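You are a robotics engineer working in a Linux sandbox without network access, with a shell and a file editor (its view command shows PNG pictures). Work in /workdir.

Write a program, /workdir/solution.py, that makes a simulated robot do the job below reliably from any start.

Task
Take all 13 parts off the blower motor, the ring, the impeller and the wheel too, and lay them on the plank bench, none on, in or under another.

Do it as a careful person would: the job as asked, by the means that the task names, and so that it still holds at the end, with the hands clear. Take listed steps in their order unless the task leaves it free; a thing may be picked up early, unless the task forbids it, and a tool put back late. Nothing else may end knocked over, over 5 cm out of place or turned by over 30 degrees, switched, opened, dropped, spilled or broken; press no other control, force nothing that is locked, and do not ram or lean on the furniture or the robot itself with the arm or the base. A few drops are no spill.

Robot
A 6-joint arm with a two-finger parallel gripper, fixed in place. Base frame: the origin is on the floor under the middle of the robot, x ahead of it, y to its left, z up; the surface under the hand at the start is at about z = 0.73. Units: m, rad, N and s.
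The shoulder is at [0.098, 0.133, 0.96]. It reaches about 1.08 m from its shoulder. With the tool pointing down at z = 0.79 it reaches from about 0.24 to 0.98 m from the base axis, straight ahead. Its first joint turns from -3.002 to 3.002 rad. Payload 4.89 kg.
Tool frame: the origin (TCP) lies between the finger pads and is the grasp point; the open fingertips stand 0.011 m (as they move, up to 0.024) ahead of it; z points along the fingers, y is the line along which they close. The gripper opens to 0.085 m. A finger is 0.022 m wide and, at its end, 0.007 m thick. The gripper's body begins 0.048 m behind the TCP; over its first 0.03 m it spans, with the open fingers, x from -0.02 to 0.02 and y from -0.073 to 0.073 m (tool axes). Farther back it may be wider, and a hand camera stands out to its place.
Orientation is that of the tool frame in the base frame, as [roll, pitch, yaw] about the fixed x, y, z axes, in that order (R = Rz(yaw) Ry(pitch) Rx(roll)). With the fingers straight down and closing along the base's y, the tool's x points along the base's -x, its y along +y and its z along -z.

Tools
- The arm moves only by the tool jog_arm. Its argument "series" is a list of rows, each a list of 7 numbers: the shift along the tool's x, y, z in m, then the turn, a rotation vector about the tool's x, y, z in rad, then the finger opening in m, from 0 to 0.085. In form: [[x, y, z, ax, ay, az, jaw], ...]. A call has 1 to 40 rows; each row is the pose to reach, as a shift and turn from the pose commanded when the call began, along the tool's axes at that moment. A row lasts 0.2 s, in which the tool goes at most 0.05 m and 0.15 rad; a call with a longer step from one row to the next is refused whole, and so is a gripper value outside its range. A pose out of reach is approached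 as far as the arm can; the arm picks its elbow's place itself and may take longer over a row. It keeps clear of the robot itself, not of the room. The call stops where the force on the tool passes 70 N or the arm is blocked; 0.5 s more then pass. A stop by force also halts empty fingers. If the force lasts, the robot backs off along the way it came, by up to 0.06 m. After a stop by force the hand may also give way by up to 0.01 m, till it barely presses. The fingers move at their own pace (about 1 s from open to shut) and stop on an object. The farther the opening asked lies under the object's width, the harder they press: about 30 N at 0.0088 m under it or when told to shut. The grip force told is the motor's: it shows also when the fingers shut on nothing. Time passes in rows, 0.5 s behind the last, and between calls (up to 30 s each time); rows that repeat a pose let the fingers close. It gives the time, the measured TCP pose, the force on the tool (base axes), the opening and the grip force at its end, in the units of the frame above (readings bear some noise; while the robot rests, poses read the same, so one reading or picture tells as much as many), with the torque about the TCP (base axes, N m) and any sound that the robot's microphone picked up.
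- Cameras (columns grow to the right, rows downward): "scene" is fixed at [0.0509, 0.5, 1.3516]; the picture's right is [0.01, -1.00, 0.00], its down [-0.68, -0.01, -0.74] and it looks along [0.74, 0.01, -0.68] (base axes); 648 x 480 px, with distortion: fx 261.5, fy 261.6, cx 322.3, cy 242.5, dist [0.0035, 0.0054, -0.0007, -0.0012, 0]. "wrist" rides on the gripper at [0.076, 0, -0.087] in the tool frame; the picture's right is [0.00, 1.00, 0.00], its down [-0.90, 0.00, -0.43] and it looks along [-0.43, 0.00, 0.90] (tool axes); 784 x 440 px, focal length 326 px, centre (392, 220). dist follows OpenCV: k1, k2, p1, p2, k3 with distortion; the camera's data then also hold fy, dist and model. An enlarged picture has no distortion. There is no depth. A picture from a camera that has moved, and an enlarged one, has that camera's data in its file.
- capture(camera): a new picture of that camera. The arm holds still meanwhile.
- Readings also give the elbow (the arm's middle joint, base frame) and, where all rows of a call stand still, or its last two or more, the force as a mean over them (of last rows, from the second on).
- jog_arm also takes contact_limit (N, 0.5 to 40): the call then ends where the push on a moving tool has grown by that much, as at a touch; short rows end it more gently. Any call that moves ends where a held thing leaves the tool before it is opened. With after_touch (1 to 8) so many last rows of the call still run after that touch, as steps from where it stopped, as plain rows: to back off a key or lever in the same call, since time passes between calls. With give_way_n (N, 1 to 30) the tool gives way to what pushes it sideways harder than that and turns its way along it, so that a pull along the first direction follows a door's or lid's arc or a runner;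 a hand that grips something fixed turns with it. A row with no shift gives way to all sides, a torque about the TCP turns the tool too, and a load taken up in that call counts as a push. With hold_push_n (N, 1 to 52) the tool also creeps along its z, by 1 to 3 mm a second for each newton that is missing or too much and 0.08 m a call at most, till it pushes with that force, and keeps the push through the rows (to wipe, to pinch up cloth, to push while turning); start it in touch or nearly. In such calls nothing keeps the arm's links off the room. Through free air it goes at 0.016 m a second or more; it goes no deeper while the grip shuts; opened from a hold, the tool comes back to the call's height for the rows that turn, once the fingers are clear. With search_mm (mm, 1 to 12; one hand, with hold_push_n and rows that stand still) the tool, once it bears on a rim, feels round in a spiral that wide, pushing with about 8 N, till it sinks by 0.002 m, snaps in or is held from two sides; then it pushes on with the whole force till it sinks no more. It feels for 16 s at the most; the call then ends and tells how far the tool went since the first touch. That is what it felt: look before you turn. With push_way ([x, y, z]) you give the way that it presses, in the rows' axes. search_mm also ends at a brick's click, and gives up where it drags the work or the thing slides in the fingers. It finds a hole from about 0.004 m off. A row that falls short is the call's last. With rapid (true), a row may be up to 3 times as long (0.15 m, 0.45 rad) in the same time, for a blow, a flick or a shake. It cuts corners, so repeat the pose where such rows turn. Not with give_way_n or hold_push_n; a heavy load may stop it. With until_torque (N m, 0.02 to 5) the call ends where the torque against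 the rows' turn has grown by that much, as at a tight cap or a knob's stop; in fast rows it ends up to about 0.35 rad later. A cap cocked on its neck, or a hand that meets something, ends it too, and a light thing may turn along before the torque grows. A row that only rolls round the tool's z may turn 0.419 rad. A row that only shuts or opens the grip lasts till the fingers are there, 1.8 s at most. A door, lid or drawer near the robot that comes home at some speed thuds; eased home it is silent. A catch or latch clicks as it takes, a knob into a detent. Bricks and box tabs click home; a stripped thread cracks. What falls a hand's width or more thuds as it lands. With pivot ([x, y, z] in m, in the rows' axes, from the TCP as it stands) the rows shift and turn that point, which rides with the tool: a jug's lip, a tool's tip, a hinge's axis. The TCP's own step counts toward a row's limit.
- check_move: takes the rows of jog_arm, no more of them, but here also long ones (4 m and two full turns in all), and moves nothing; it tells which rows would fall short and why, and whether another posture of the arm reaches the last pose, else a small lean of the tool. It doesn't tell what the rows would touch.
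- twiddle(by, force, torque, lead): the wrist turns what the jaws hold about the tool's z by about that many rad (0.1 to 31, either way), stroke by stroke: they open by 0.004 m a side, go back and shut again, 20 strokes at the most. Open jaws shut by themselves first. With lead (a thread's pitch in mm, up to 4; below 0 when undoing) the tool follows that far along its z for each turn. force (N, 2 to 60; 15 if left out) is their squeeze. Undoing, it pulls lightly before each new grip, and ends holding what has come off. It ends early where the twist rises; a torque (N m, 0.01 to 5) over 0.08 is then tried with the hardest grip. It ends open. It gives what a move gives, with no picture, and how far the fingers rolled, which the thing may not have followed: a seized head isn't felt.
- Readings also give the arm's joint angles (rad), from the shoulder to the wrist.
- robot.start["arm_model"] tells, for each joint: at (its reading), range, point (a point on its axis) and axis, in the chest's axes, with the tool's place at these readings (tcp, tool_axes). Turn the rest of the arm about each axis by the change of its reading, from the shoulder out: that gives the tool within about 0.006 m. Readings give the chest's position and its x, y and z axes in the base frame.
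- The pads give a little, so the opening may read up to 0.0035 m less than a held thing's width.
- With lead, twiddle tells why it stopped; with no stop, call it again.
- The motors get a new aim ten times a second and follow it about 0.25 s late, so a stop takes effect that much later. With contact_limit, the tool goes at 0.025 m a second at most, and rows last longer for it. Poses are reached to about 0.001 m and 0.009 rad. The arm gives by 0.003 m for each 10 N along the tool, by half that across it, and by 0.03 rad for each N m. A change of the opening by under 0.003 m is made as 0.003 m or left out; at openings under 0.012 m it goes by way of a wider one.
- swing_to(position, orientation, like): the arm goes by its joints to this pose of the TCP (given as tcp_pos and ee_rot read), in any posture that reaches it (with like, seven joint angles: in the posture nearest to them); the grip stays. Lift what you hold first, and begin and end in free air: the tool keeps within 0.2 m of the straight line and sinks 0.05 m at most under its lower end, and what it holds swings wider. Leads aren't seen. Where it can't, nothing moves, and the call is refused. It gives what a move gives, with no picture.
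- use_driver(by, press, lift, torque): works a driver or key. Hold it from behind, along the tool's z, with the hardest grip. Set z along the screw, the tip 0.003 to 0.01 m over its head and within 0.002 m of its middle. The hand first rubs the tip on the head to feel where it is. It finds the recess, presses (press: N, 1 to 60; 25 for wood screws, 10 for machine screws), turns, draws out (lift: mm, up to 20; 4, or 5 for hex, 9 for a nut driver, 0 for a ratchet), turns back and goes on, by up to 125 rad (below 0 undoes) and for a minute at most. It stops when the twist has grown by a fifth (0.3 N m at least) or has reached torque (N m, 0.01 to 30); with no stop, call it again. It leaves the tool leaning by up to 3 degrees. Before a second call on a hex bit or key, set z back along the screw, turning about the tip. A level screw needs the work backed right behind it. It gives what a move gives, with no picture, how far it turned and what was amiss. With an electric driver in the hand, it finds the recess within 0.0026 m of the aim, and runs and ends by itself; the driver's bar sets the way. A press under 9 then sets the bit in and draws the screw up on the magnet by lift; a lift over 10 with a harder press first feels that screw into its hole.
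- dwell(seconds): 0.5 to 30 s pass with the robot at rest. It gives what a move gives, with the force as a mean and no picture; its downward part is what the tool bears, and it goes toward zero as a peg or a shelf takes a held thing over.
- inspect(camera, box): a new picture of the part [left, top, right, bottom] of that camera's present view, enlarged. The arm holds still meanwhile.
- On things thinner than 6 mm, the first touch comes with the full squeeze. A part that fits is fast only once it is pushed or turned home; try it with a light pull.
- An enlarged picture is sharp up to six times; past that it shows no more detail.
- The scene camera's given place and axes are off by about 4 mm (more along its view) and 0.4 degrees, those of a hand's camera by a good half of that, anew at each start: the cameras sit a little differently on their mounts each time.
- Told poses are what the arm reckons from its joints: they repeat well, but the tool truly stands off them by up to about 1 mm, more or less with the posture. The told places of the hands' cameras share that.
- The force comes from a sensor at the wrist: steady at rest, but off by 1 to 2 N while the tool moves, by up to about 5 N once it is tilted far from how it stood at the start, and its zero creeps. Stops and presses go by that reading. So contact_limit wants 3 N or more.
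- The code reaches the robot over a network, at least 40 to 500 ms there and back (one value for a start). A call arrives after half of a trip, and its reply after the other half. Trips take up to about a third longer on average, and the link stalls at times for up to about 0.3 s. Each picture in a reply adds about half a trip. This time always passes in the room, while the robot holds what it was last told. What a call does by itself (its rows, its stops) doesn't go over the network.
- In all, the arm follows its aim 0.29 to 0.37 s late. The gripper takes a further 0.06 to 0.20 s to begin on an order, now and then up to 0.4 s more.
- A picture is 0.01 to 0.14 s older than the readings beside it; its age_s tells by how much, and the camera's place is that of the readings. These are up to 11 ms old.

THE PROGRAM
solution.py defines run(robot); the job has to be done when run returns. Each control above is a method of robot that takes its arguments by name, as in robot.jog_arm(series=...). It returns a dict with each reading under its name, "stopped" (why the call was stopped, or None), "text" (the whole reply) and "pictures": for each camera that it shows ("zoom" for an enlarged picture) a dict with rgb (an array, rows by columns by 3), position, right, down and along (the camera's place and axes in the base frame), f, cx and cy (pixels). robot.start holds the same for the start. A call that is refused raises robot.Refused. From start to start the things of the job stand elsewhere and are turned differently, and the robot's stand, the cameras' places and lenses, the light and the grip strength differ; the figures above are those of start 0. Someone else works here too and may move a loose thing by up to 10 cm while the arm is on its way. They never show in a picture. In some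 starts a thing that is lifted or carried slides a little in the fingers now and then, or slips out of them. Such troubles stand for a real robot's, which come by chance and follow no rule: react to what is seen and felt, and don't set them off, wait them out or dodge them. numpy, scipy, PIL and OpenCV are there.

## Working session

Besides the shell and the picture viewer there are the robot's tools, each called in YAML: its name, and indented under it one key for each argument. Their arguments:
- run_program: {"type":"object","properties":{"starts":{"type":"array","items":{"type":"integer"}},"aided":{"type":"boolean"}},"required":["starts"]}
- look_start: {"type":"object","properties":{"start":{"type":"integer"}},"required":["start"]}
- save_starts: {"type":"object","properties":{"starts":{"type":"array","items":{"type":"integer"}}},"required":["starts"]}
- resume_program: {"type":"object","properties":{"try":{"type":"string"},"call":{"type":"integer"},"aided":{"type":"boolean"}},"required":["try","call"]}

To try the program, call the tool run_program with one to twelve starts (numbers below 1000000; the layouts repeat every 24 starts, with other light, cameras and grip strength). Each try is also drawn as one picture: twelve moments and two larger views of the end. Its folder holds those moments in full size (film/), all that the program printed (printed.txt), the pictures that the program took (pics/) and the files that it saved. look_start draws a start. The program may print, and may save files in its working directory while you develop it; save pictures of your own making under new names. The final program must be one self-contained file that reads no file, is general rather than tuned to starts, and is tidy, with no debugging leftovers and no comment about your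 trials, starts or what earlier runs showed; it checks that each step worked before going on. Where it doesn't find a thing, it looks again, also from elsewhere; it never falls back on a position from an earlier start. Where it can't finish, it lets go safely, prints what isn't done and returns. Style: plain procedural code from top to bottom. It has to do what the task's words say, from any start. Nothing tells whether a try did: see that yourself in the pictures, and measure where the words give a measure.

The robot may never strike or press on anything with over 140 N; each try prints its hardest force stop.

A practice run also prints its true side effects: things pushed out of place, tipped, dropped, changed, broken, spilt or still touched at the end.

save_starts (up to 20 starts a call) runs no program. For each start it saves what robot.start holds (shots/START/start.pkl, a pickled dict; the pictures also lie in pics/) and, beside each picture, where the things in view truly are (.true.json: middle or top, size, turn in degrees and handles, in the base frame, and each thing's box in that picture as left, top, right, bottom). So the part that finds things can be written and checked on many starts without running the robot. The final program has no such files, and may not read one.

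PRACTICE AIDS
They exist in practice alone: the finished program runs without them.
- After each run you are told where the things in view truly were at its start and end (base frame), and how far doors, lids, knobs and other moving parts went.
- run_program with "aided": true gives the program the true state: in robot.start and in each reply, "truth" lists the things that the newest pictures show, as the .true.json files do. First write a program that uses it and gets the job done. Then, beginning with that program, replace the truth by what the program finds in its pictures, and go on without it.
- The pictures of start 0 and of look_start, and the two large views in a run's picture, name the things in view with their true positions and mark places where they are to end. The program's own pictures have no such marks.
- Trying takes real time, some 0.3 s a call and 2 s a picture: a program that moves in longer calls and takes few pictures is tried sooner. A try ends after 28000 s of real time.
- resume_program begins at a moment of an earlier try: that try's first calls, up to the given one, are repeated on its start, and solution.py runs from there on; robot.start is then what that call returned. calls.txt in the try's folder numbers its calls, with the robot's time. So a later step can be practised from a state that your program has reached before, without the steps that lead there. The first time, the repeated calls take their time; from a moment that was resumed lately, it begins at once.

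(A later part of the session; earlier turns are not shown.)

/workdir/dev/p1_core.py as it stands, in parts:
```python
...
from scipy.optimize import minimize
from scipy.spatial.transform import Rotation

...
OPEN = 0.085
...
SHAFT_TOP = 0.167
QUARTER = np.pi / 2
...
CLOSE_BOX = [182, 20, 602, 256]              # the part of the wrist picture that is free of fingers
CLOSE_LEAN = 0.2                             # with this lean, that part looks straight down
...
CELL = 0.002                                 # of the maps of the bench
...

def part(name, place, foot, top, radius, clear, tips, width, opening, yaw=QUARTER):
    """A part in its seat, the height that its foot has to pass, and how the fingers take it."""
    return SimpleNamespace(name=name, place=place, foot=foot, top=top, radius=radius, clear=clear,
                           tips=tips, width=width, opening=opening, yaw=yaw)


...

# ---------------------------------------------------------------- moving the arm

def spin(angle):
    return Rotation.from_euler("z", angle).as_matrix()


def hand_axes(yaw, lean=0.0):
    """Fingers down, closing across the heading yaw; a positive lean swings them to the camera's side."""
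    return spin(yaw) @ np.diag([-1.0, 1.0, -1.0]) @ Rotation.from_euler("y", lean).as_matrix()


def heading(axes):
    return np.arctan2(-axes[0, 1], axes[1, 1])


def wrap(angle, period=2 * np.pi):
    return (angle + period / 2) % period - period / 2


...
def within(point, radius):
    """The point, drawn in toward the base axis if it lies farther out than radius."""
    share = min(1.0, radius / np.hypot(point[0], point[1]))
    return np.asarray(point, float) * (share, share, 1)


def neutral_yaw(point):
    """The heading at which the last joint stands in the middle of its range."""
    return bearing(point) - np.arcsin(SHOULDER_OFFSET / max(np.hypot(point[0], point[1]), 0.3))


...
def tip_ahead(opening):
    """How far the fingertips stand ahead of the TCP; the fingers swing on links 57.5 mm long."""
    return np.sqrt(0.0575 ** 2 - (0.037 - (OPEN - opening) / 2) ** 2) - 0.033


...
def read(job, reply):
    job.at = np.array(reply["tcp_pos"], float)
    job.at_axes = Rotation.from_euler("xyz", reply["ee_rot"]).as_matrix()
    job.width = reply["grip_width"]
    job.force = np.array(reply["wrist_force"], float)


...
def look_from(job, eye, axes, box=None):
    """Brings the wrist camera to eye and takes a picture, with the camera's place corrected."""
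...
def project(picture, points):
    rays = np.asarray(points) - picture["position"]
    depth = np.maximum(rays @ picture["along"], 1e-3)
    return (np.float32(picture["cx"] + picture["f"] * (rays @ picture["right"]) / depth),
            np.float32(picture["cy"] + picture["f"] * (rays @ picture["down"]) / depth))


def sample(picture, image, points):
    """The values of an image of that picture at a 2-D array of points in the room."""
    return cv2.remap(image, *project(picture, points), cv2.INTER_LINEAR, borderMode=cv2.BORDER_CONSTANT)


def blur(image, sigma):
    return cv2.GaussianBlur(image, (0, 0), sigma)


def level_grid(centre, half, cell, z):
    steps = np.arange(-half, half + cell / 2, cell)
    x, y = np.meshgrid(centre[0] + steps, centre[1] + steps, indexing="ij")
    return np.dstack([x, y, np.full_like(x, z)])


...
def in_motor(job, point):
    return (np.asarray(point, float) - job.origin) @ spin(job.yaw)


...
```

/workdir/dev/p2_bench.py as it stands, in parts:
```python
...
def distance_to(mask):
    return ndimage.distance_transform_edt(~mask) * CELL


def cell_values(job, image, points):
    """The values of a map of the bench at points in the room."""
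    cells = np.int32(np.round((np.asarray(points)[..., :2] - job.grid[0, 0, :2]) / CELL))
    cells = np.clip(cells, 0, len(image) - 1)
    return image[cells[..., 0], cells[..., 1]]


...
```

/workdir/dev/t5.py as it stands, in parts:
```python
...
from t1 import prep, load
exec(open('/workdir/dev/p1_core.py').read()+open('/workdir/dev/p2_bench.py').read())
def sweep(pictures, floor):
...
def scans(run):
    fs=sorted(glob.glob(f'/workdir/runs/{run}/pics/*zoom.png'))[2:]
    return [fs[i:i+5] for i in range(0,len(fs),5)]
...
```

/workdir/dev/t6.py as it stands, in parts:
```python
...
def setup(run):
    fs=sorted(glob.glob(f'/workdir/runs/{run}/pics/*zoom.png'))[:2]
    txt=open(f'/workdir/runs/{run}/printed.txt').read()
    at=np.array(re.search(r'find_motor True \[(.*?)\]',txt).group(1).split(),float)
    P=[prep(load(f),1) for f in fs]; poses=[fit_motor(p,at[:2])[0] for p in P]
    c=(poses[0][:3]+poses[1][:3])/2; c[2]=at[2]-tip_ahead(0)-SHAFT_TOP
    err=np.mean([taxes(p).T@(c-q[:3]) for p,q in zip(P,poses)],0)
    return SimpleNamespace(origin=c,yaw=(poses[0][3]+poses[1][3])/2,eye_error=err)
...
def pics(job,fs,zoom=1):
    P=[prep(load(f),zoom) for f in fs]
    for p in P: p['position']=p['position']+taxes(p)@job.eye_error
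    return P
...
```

View /workdir/pics/a.png

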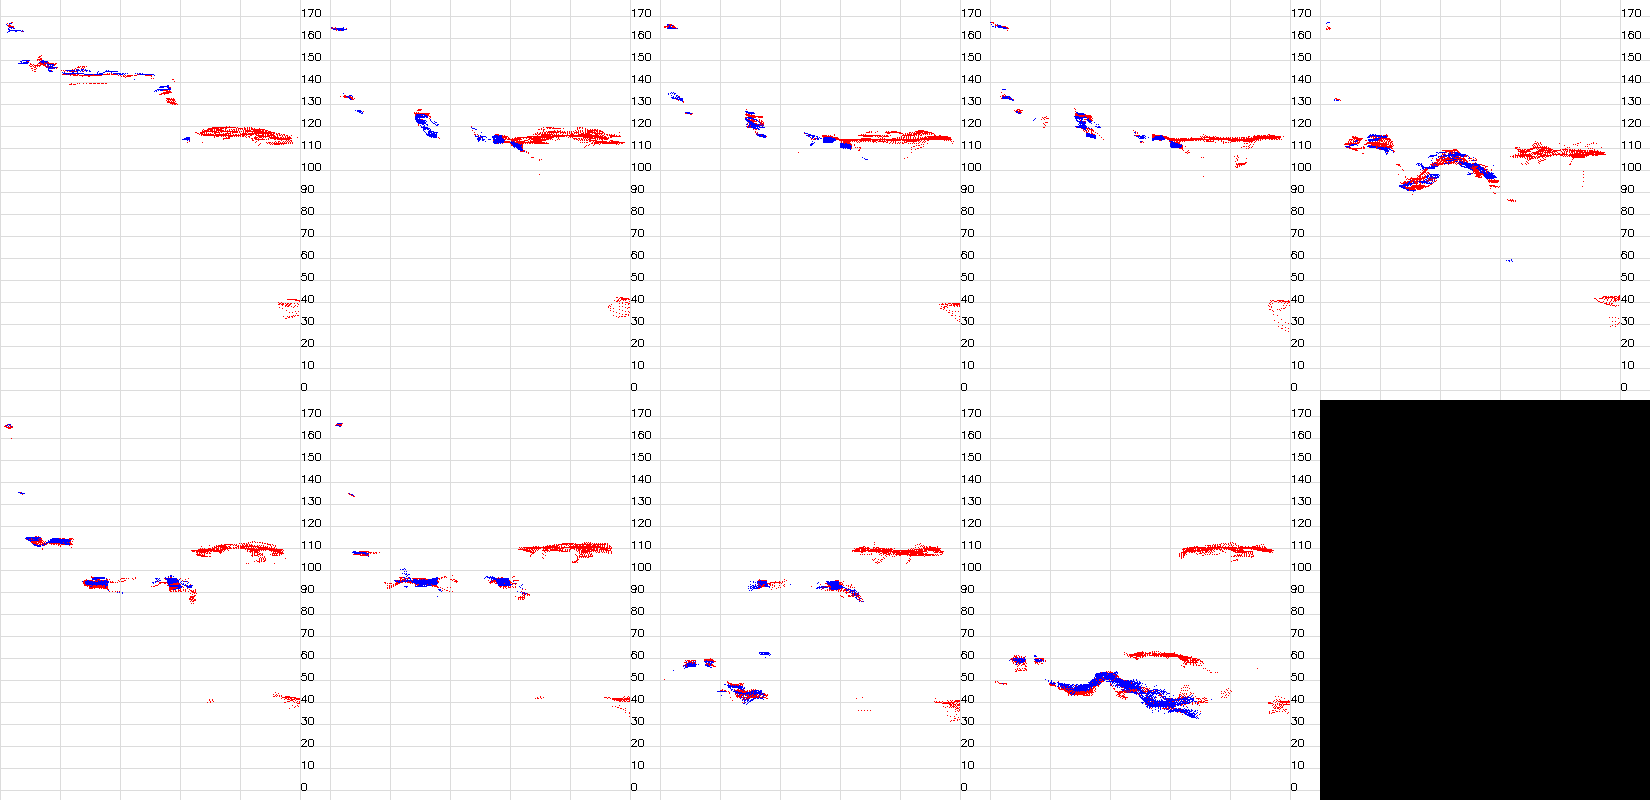

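```bash
cd /workdir; python - <<'EOF'
s=open('dev/p1_core.py').read()
a=s.index('def part(name'); b=s.index('# ---------------------------------------------------------------- moving the arm')
s=s[:a]+'''def solid(top, radius=0.0, place=(0, 0), half=(0, 0), bore=0.0):
    """An upright block: all within radius of a rectangle with these half sides, less a bore."""
    return SimpleNamespace(top=top, radius=radius, place=place, half=half, bore=bore)


def part(name, foot, radius, solids, clear, tips, width, opening, yaw=QUARTER):
    """A part in its seat, the height that its foot has to pass, and how the fingers take it."""
    return SimpleNamespace(name=name, foot=foot, radius=radius, solids=solids, place=solids[0].place, top=solids[0].top,
                           clear=clear, tips=tips, width=width, opening=opening, yaw=yaw)


CAPACITOR_AT, CONNECTOR_AT, POST_Y = (-0.034, 0.062), (-0.036, -0.062), 0.0393
FRAME = [solid(0.035, half=(0.059, 0.084)), solid(0.01, half=(0.011, 0.106)), solid(0.041, 0.031), solid(0.047, 0.0135),
         solid(0.043, 0.0175, CAPACITOR_AT), solid(0.043, 0, CONNECTOR_AT, (0.014, 0.02)),
         *[solid(0.11, 0.0068, (0, side * POST_Y)) for side in (-1, 1)],
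         *[solid(0.062, 0.006, (0, side * 0.0275), (0.013, 0)) for side in (-1, 1)]]

WHEEL = part("belt wheel", 0.149, 0.017, [solid(0.165, 0.017)], clear=SHAFT_TOP, tips=0.151, width=0.034, opening=0.05)
IMPELLER = part("impeller", 0.135, 0.028, [solid(0.149, 0.007), solid(0.145, 0.028)],
                clear=SHAFT_TOP, tips=0.132, width=0.056, opening=0.072)
SCREWS = [part(f"{name} bell screw", 0.105, 0.0055, [solid(0.12, 0.0055, (0, side * POST_Y))],
               clear=0.116, tips=0.1167, width=0.0104, opening=0.016) for name, side in (("right", -1), ("left", 1))]
BELL = part("end bell", 0.095, 0.048, [solid(0.127, 0.015), solid(0.116, 0.031), solid(0.116, half=(0.008, 0.0475))],
            clear=SHAFT_TOP, tips=0.102, width=0.062, opening=0.078)
COPPER_RING = part("copper wire ring", 0.095, 0.0265, [solid(0.108, 0.0265)],
                   clear=SHAFT_TOP, tips=0.0995, width=0.0524, opening=0.068)
BEARING = part("shaft bearing", 0.107, 0.011, [solid(0.114, 0.011)],
               clear=SHAFT_TOP, tips=0.103, width=0.022, opening=0.036)
ROTOR = part("rotor", 0.047, 0.016,
             [solid(SHAFT_TOP, 0.002), solid(0.135, 0.0038), solid(0.107, 0.005), solid(0.095, 0.016)],
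             clear=0.095, tips=0.13, width=0.0076, opening=0.03, yaw=0.0)
STATOR = part("stator", 0.055, 0.029, [solid(0.095, 0.029, bore=0.017)],
              clear=0.062, tips=0.064, width=0.058, opening=0.076)
BURNT_RING = part("burnt wire ring", 0.041, 0.0235, [solid(0.054, 0.0235)],
                  clear=0.062, tips=0.0425, width=0.047, opening=0.066)
SLEEVE = part("bronze sleeve", 0.041, 0.009, [solid(0.061, 0.009)], clear=0.05, tips=0.049, width=0.018, opening=0.032)
CAPACITOR = part("capacitor", 0.035, 0.013, [solid(0.079, 0.013, CAPACITOR_AT)],
                 clear=0.043, tips=0.053, width=0.0256, opening=0.04, yaw=-0.9)
CONNECTOR = part("connector block", 0.035, 0.018, [solid(0.057, 0, CONNECTOR_AT, (0.009, 0.015))],
                 clear=0.043, tips=0.0445, width=0.018, opening=0.032)
PARTS = [WHEEL, IMPELLER, *SCREWS, BELL, COPPER_RING, BEARING, ROTOR, STATOR, BURNT_RING, SLEEVE, CAPACITOR, CONNECTOR]


'''+s[b:]
open('dev/p1_core.py','w').write(s)
EOF
cat > dev/p4_scan.py <<'EOF'


# ---------------------------------------------------------------- parts that have slipped out

def ground(job, points, margin):
    """The height in the room of the bench, or of the motor as it now is, within margin of these points."""
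    flat = in_motor(job, points)[..., :2]
    height = np.zeros(flat.shape[:-1])
    for block in FRAME + [block for piece in job.seated for block in piece.solids]:
        away = np.linalg.norm(np.maximum(np.abs(flat - block.place) - block.half, 0), axis=-1)
        inside = (away <= block.radius + margin) & (away >= block.bore - margin)
        height = np.maximum(height, block.top * inside)
    return height + job.origin[2]


def match_costs(pictures, rays, heights):
    """For each height and pixel of the first picture, how badly the other four agree with it.

    Of two opposite pictures the better counts, as the other may have the point hidden.
    """
    first, size = pictures[0], pictures[0]["rgb"].shape[1::-1]
    bands = [blur(picture["log"], 0.8) - blur(picture["log"], 4.0) for picture in pictures]
    corners = np.array([(0, 0), (size[0] - 1, 0), (0, size[1] - 1), (size[0] - 1, size[1] - 1)])
    costs = []
    for z in heights:
        plane = first["position"] + rays[corners[:, 1], corners[:, 0]] * (z - first["position"][2])
        misses = []
        for picture, band in zip(pictures[1:], bands[1:]):
            warp = cv2.getPerspectiveTransform(np.c_[project(picture, plane)], np.float32(corners))
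            miss = cv2.absdiff(cv2.warpPerspective(band, warp, size), bands[0])
            misses.append(blur(cv2.transform(miss, np.ones((1, 3))), 2.0))
        costs.append(np.minimum(misses[0], misses[2]) + np.minimum(misses[1], misses[3]))
    return np.array(costs)


def edge_points(job, pictures):
    """Points in the room on the edges that the first picture shows, found by stereo with the others."""
    first = pictures[0]
    rows, columns = np.indices(first["rgb"].shape[:2])
    rays = (first["f"] * np.array(first["along"]) + (columns[..., None] - first["cx"]) * first["right"]
            + (rows[..., None] - first["cy"]) * first["down"])
    rays /= rays[..., 2:]
    heights = job.origin[2] + SCAN_HEIGHT - 1 / np.linspace(1 / (SCAN_HEIGHT + 0.012), 1 / (SCAN_HEIGHT - 0.19), 110)
    smooth = blur(first["log"], 1.0)
    edge = (cv2.Sobel(smooth, -1, 1, 0) ** 2 + cv2.Sobel(smooth, -1, 0, 1) ** 2).sum(-1) > 0.2 ** 2
    costs = match_costs(pictures, rays, heights)[:, edge]
    best = np.clip(costs.argmin(0), 1, len(heights) - 2)
    below, least, above = (costs[best + step, np.arange(len(best))] for step in (-1, 0, 1))
    level = best + np.clip((below - above) / np.maximum(2 * (below - 2 * least + above), 1e-6), -0.5, 0.5)
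    rival = np.where(np.abs(np.arange(len(heights))[:, None] - best) > 4, costs, np.inf).min(0)
    z = np.interp(level, np.arange(len(heights)), heights)
    points = (first["position"] + rays[edge] * (z - first["position"][2])[:, None])[least < 0.65 * rival]
    if len(points) < 10:
        return points
    spread, _ = cKDTree(points).query(points, 10)
    return points[spread[:, -1] < 0.0025]


def scan(job, centre):
    """Looks down on a place from five sides, and gives the points that stand above the bench and the motor."""
    eye = within((centre[0], centre[1], job.origin[2] + SCAN_HEIGHT), 0.9)
    yaw = neutral_yaw(eye) + np.clip(wrap(job.yaw + np.pi - neutral_yaw(eye)), -2.65, 2.65)
    pictures = [look_from(job, eye + spin(yaw) @ (x, y, 0), hand_axes(yaw, CLOSE_LEAN), CLOSE_BOX)
                for x, y in ((0, 0), (0.04, 0), (0, 0.04), (-0.04, 0), (0, -0.04))]
    points = edge_points(job, pictures)
    rise = points[:, 2] - ground(job, points, 0.003)
    if (np.abs(rise) < 0.005).sum() > 500:
        points[:, 2] -= np.median(rise[np.abs(rise) < 0.005])
    return points[points[:, 2] > ground(job, points, 0.003) + 0.004]


def heaps(job, points):
    """Sorts points into groups that lie together, the largest first."""
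    marks = np.zeros(job.grid.shape[:2], bool)
    cells = np.int32(np.round((points[:, :2] - job.grid[0, 0, :2]) / CELL)).clip(0, len(marks) - 1)
    marks[cells[:, 0], cells[:, 1]] = True
    labels = cell_values(job, ndimage.label(distance_to(marks) < 0.009)[0], points)
    groups = [points[labels == label] for label in np.unique(labels)]
    return sorted([group for group in groups if len(group) >= 60], key=len, reverse=True)


def hand_underside(along, across, width, opening):
    """How far above the fingertips the hand's underside is, at places along and across its heading."""
    side = np.abs(across)
    palm = tip_ahead(width) + 0.048
    slope = 1.3 * np.maximum(side - opening / 2 - 0.008, 0)
    height = np.where((np.hypot(along, across) < 0.048) | ((np.abs(along + 0.07) < 0.03) & (side < 0.04)),
                      palm + 0.025, np.inf)
    height = np.where((np.abs(along) < 0.021) & (side < 0.075),
                      np.where(side < width / 2, palm, np.maximum(slope, 0.036)), height)
    return np.where((np.abs(along) < 0.012) & (side > width / 2 - 0.002) & (side < 0.075), slope, height)


def loose_grasps(job, heap, others):
    """Ways to take a heap of points from above without meeting the motor or the other points, the best first."""
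    low, high = np.percentile(heap, [1, 99], axis=0)
    middle = (low + high) / 2
    terrain = level_grid(middle, 0.11, CELL, 0).reshape(-1, 3)
    terrain[:, 2] = ground(job, terrain, 0.001)
    obstacles = np.vstack([terrain, others])
    grasps = []
    for yaw in neutral_yaw(middle) + np.arange(-2.6, 2.6, 0.1):
        own, around = heap @ spin(yaw), obstacles @ spin(yaw)
        for along in (np.percentile(own[:, 0], [1, 99]).mean(), np.median(own[:, 0])):
            strip = own[np.abs(own[:, 0] - along) < 0.011]
            if len(strip) < 30:
                continue
            sides = np.percentile(strip[:, 1], [1, 99])
            ends = [strip[np.abs(strip[:, 1] - side) < 0.003] for side in sides]
            tops = [np.percentile(end[:, 2], 80) for end in ends]
            width = max(sides[1] - sides[0] - 0.002, 0.004)
            skew = sum(abs(end[:, 0].mean() - along) for end in ends) + abs(tops[0] - tops[1])
            for play in (0.016, 0.008):
                if width + play > OPEN:
                    continue
                under = hand_underside(around[:, 0] - along, around[:, 1] - sides.mean(), width, width + play)
                tips = max((around[:, 2] - under).max() + 0.001, min(tops) - 0.025, high[2] - 0.055)
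                if tips < min(tops) - 0.002:
                    at = spin(yaw) @ (along, sides.mean(), tips + tip_ahead(width))
                    worth = min(min(tops) - tips, 0.012) + 0.3 * play - 0.7 * skew - 0.1 * width
                    grasps.append(SimpleNamespace(at=at, yaw=yaw, lean=0.0, width=width, opening=width + play,
                                                  above=at[2] + high[2] - tips + 0.015, worth=worth))
    return sorted(grasps, key=lambda grasp: -grasp.worth)
EOF
sed -i 's/^from scipy.spatial.transform import Rotation/from scipy.spatial import cKDTree\n&/; s|^CELL = .*|SCAN_HEIGHT = 0.35                           # of the camera above the bench, for close pictures\n&|' dev/p1_core.py
cat > dev/t7.py <<'EOF'
import sys,glob,re,time; sys.path.insert(0,'/workdir/dev')
from t6 import setup,pics,scans
exec(''.join(open(f'/workdir/dev/{f}.py').read() for f in ('p1_core','p2_bench','p4_scan')))
def draw(job,p,H,G):
    im=p['rgb'][...,::-1].copy()
    for h in H:
        u,v=project(p,h); im[np.int32(v).clip(0,439),np.int32(u).clip(0,783)]=(0,255,0)
    for g in G[:1]:
        for sd in(-1,1):
            q=np.array([g.at+spin(g.yaw)@(a,sd*(g.opening/2+b),-tip_ahead(g.width)) for a,b in((-.011,0),(.011,0),(.011,.007),(-.011,.007))])
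            cv2.polylines(im,[np.int32(np.c_[project(p,q)])],True,(0,0,255),2)
    return im
if __name__=='__main__':
    job=setup('015_start14'); job.grid=level_grid(job.origin,0.6,CELL,job.origin[2])
    S=scans('015_start14'); out=[]
    ep=edge_points
    for k in range(9):
        P=pics(job,S[k]); X=ep(job,P)
        edge_points=lambda *a: X.copy(); look_from=lambda *a: None
        for gone in (k+1,k+2):
            job.seated=PARTS[gone:]
            pts=scan(job,job.origin); H=heaps(job,pts)
            near=[h for h in H if np.abs(in_motor(job,h)[:,:2].mean(0)).max()<0.1]
            print(k,'gone',PARTS[gone-1].name,len(pts),[(len(h),np.round(in_motor(job,np.percentile(h,[1,99],axis=0).mean(0))[:2],4).tolist(),round(np.percentile(h[:,2],98)-job.origin[2],4)) for h in H])
        t=time.time(); G=loose_grasps(job,near[0],np.zeros((0,3))) if near else []
        if G: g=G[0]; print('    ',len(G),round(time.time()-t,1),'at',in_motor(job,g.at-(0,0,tip_ahead(g.width))).round(4),'yaw %.2f w %.4f o %.4f worth %.4f'%(g.yaw,g.width,g.opening,g.worth))
        out.append(draw(job,P[0],H,G)[20:400,250:580])
    out.append(out[0]*0)
    cv2.imwrite('/workdir/pics/a.png',np.vstack([np.hstack(out[:5]),np.hstack(out[5:])]))
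EOF
cd dev; python t7.py 2>&1 | sed 's/np.float64//g'
```

```text
0 gone belt wheel 1578 [(636, [-0.037, -0.12], (0.0125)), (408, [-0.0337, 0.062], (0.0873)), (153, [0.1312, -0.0976], (0.0069)), (138, [0.1327, 0.0113], (0.0076)), (106, [0.0034, -0.1025], (0.0143)), (75, [-0.0306, -0.0552], (0.0616))]
0 gone impeller 3175 [(1604, [0.0089, 0.0002], (0.1529)), (638, [-0.037, -0.12], (0.0126)), (418, [-0.0337, 0.062], (0.0874)), (160, [0.1312, -0.0979], (0.007)), (139, [0.1327, 0.0113], (0.0077)), (114, [0.0034, -0.1025], (0.0144)), (77, [-0.0307, -0.0552], (0.0617))]
     208 0.1 at [ 0.0054 -0.0026  0.128 ] yaw 0.70 w 0.0440 o 0.0600 worth 0.0082
1 gone impeller 1492 [(695, [-0.0369, -0.125], (0.0116)), (416, [-0.0279, 0.0697], (0.0874)), (90, [-0.0014, -0.0919], (0.0438)), (83, [0.1332, 0.0179], (0.0072))]
1 gone right bell screw 1812 [(695, [-0.0369, -0.125], (0.0115)), (403, [-0.0334, 0.0615], (0.0873)), (385, [-0.0098, -0.0397], (0.1223)), (83, [0.1332, 0.0179], (0.0071)), (82, [-0.0014, -0.0919], (0.0439))]
Traceback (most recent call last):
  File "/workdir/dev/t7.py", line 25, in <module>
    t=time.time(); G=loose_grasps(job,near[0],np.zeros((0,3))) if near else []
                     ~~~~~~~~~~~~^^^^^^^^^^^^^^^^^^^^^^^^^^^^^
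  File "<string>", line 604, in loose_grasps
IndexError: index -1 is out of bounds for axis 0 with size 0
```

View /workdir/pics/a.png

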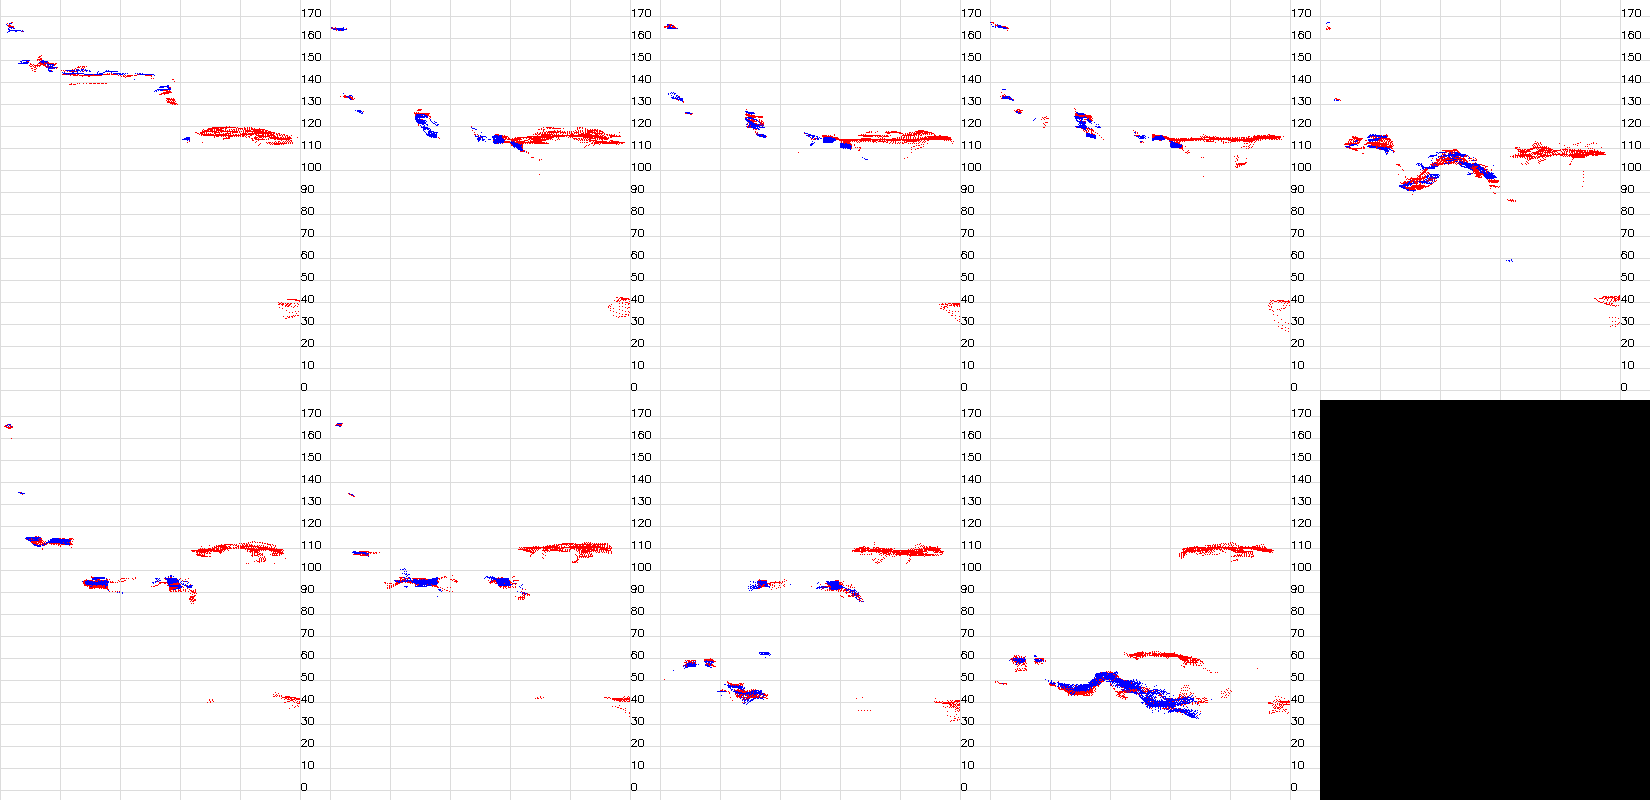

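```bash
cd /workdir; python - <<'EOF'
s=open('dev/p1_core.py').read()
s=s.replace('[solid(0.079, 0.013, CAPACITOR_AT)]','[solid(0.088, 0.01, CAPACITOR_AT), solid(0.079, 0.013, CAPACITOR_AT)]').replace("solid(0.01, half=(0.011, 0.106))","solid(0.012, half=(0.011, 0.106))")
open('dev/p1_core.py','w').write(s)
s=open('dev/p4_scan.py').read()
s=s.replace('''    bands = [blur(picture["log"], 0.8) - blur(picture["log"], 4.0) for picture in pictures]
''','')
s=s.replace("for picture, band in zip(pictures[1:], bands[1:]):","for picture in pictures[1:]:").replace("cv2.warpPerspective(band, warp, size), bands[0])",'cv2.warpPerspective(picture["detail"], warp, size), first["detail"])')
s=s.replace('''def scan(job, centre):''','''def align(first, picture, points):
    """Shifts a picture by the pixel or so that makes these points look as they do in the first."""
    points = points[None, ::len(points) // 5000 + 1]
    wanted = sample(first, first["detail"], points)

    def miss(shift):
        moved = dict(picture, cx=picture["cx"] + shift[0], cy=picture["cy"] + shift[1])
        return np.minimum(np.abs(sample(moved, picture["detail"], points) - wanted), 0.1).mean()

    shift = minimize(miss, np.zeros(2), method="Nelder-Mead", options={"initial_simplex": np.eye(3, 2, -1)}).x
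    picture.update(cx=picture["cx"] + shift[0], cy=picture["cy"] + shift[1])


def scan(job, centre):''')
s=s.replace('''    points = edge_points(job, pictures)
''','''    for picture in pictures:
        picture["detail"] = blur(picture["log"], 0.8) - blur(picture["log"], 4.0)
    points = edge_points(job, pictures)
    for picture in pictures[1:] if len(points) > 500 else []:
        align(pictures[0], picture, points)
    points = edge_points(job, pictures)
''')
s=s.replace("sides = np.percentile(strip[:, 1], [1, 99])",'sides = np.percentile(strip[:, 1], [1, 99], method="nearest")')
open('dev/p4_scan.py','w').write(s)
EOF
cat > dev/t8.py <<'EOF'
from t7 import *
import t7
job=setup('015_start14'); S=scans('015_start14'); out=[]
for k in (0,8):
    P=pics(job,S[k])
    for p in P: p["detail"] = blur(p["log"], 0.8) - blur(p["log"], 4.0)
    job.seated=PARTS[k+1:]
    row=[P[0]['rgb'][...,::-1]]
    for it in range(3):
        X=edge_points(job,P); r=X[:,2]-ground(job,X,0.003); g=np.abs(r)<0.006
        print(k,it,len(X),np.percentile(r[g],[5,25,50,75,95]).round(4),[(round(p['cx']-P[0]['cx'],2),round(p['cy']-P[0]['cy'],2)) for p in P[1:]])
        if it!=1:
            im=np.zeros((440,784,3),np.uint8); u,v=project(P[0],X)
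            im[np.int32(v+.5).clip(0,439),np.int32(u+.5).clip(0,783)]=cv2.applyColorMap(np.uint8(np.clip(r/0.02+.5,0,1)*255)[None],cv2.COLORMAP_TURBO)[0]; row.append(im)
        for p in P[1:]: align(P[0],p,X)
    out.append(np.hstack([r[:,230:760] for r in row]))
cv2.imwrite('/workdir/pics/a.png',np.vstack(out))
EOF
cd dev; python t8.py 2>&1 | sed 's/np.float64//g'
```

```text
0 0 26412 [-0.0053 -0.0039 -0.0029 -0.0016  0.0011] [(0.0, 0.0), (0.0, 0.0), (0.0, 0.0), (0.0, 0.0)]
0 1 29898 [-0.0053 -0.004  -0.003  -0.0015  0.0013] [((0.23), (0.07)), ((0.07), (-0.24)), ((0.43), (0.0)), ((0.01), (-0.56))]
0 2 30306 [-0.0054 -0.0041 -0.003  -0.0016  0.001 ] [((0.3), (0.15)), ((0.15), (-0.34)), ((0.46), (0.08)), ((0.11), (-0.64))]
8 0 46267 [-0.0049 -0.003  -0.0018 -0.0006  0.0013] [(0.0, 0.0), (0.0, 0.0), (0.0, 0.0), (0.0, 0.0)]
8 1 46649 [-0.0048 -0.003  -0.0019 -0.0007  0.001 ] [((-0.1), (0.17)), ((-0.01), (-0.04)), ((0.16), (-0.03)), ((0.14), (-0.29))]
8 2 46696 [-0.0048 -0.003  -0.0019 -0.0006  0.001 ] [((-0.09), (0.26)), ((0.03), (-0.02)), ((0.19), (-0.08)), ((0.22), (-0.38))]
```

View /workdir/pics/a.png

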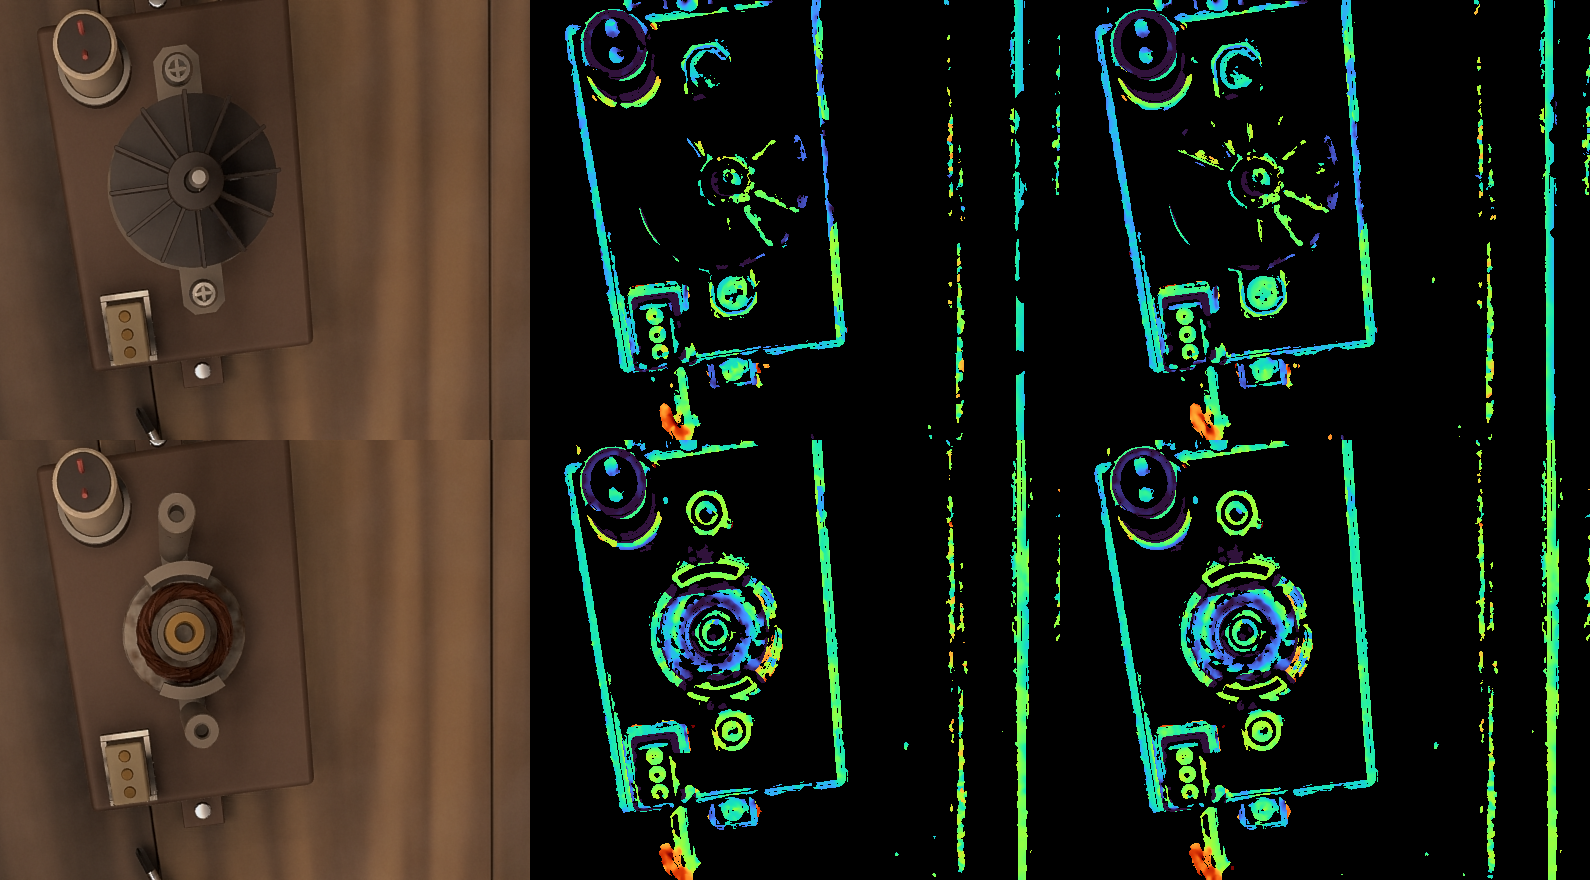

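```bash
cd /workdir; cat > dev/t8.py <<'EOF'
from t7 import *
job=setup('015_start14'); S=scans('015_start14'); out=[]
def ep(job,pictures,cw,sg,kedge,kr,kf):
    for p in pictures:
        L=p['log'].mean(-1,keepdims=True); c=L+cw*(p['log']-L)
        p["detail"] = blur(c, sg) - blur(c, 4.0); p['c']=c
    first = pictures[0]
    rows, columns = np.indices(first["rgb"].shape[:2])
    rays = (first["f"] * np.array(first["along"]) + (columns[..., None] - first["cx"]) * first["right"]
            + (rows[..., None] - first["cy"]) * first["down"])
    rays /= rays[..., 2:]
    heights = job.origin[2] + SCAN_HEIGHT - 1 / np.linspace(1 / (SCAN_HEIGHT + 0.012), 1 / (SCAN_HEIGHT - 0.19), 110)
    smooth = blur(first["c"], 1.3)
    g=np.sqrt((cv2.Sobel(smooth, -1, 1, 0) ** 2 + cv2.Sobel(smooth, -1, 0, 1) ** 2).sum(-1))
    edge = g > kedge*np.percentile(g,30)
    costs = match_costs(pictures, rays, heights); floor=np.median(costs.min(0)); costs=costs[:, edge]
    best = np.clip(costs.argmin(0), 1, len(heights) - 2)
    below, least, above = (costs[best + step, np.arange(len(best))] for step in (-1, 0, 1))
    level = best + np.clip((below - above) / np.maximum(2 * (below - 2 * least + above), 1e-6), -0.5, 0.5)
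    rival = np.where(np.abs(np.arange(len(heights))[:, None] - best) > 4, costs, np.inf).min(0)
    z = np.interp(level, np.arange(len(heights)), heights)
    points = (first["position"] + rays[edge] * (z - first["position"][2])[:, None])[rival-least > kr * least+kf*floor]
    spread, _ = cKDTree(points).query(points, 10)
    print(np.percentile(g,30),floor)
    return points[spread[:, -1] < 0.0025]
for k in (0,5,7):
    P=pics(job,S[k]); job.seated=PARTS[k+1:]
    row=[P[0]['rgb'][...,::-1]]
    for prm in ((1,1.0,3,0.15,0.2),(2,1.0,3,0.15,0.2),(3,1.2,2.5,0.15,0.15),(2,1.2,2.5,0.1,0.1)):
        X=ep(job,P,*prm); r=X[:,2]-ground(job,X,0.003)
        print(k,prm,len(X),(r>0.004).sum())
        im=np.zeros((440,784,3),np.uint8); u,v=project(P[0],X)
        im[np.int32(v+.5).clip(0,439),np.int32(u+.5).clip(0,783)]=cv2.applyColorMap(np.uint8(np.clip(r/0.03+.5,0,1)*255)[None],cv2.COLORMAP_TURBO)[0]; row.append(im)
    out.append(np.hstack([r[:,250:570] for r in row]))
cv2.imwrite('/workdir/pics/a.png',np.vstack(out))
EOF
cd dev; python t8.py 2>&1 | paste - - | sed 's/np.float64//g'
```

```text
0.064987205 0.028906398	0 (1, 1.0, 3, 0.15, 0.2) 40694 1494
0.075545564 0.03672018	0 (2, 1.0, 3, 0.15, 0.2) 37940 1234
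0.08926478 0.03912351	0 (3, 1.2, 2.5, 0.15, 0.15) 40959 1477
0.075545564 0.031039985	0 (2, 1.2, 2.5, 0.1, 0.1) 50622 2464
0.061783176 0.027210323	5 (1, 1.0, 3, 0.15, 0.2) 44738 1565
0.071734376 0.03460436	5 (2, 1.0, 3, 0.15, 0.2) 41218 1215
0.084833935 0.03683982	5 (3, 1.2, 2.5, 0.15, 0.15) 44548 1340
0.071734376 0.029275414	5 (2, 1.2, 2.5, 0.1, 0.1) 54958 2390
0.06514597 0.028897464	7 (1, 1.0, 3, 0.15, 0.2) 52912 10130
0.075565666 0.03661508	7 (2, 1.0, 3, 0.15, 0.2) 49713 9799
0.08912554 0.03892203	7 (3, 1.2, 2.5, 0.15, 0.15) 53011 10248
0.075565666 0.03094156	7 (2, 1.2, 2.5, 0.1, 0.1) 62144 11289
```

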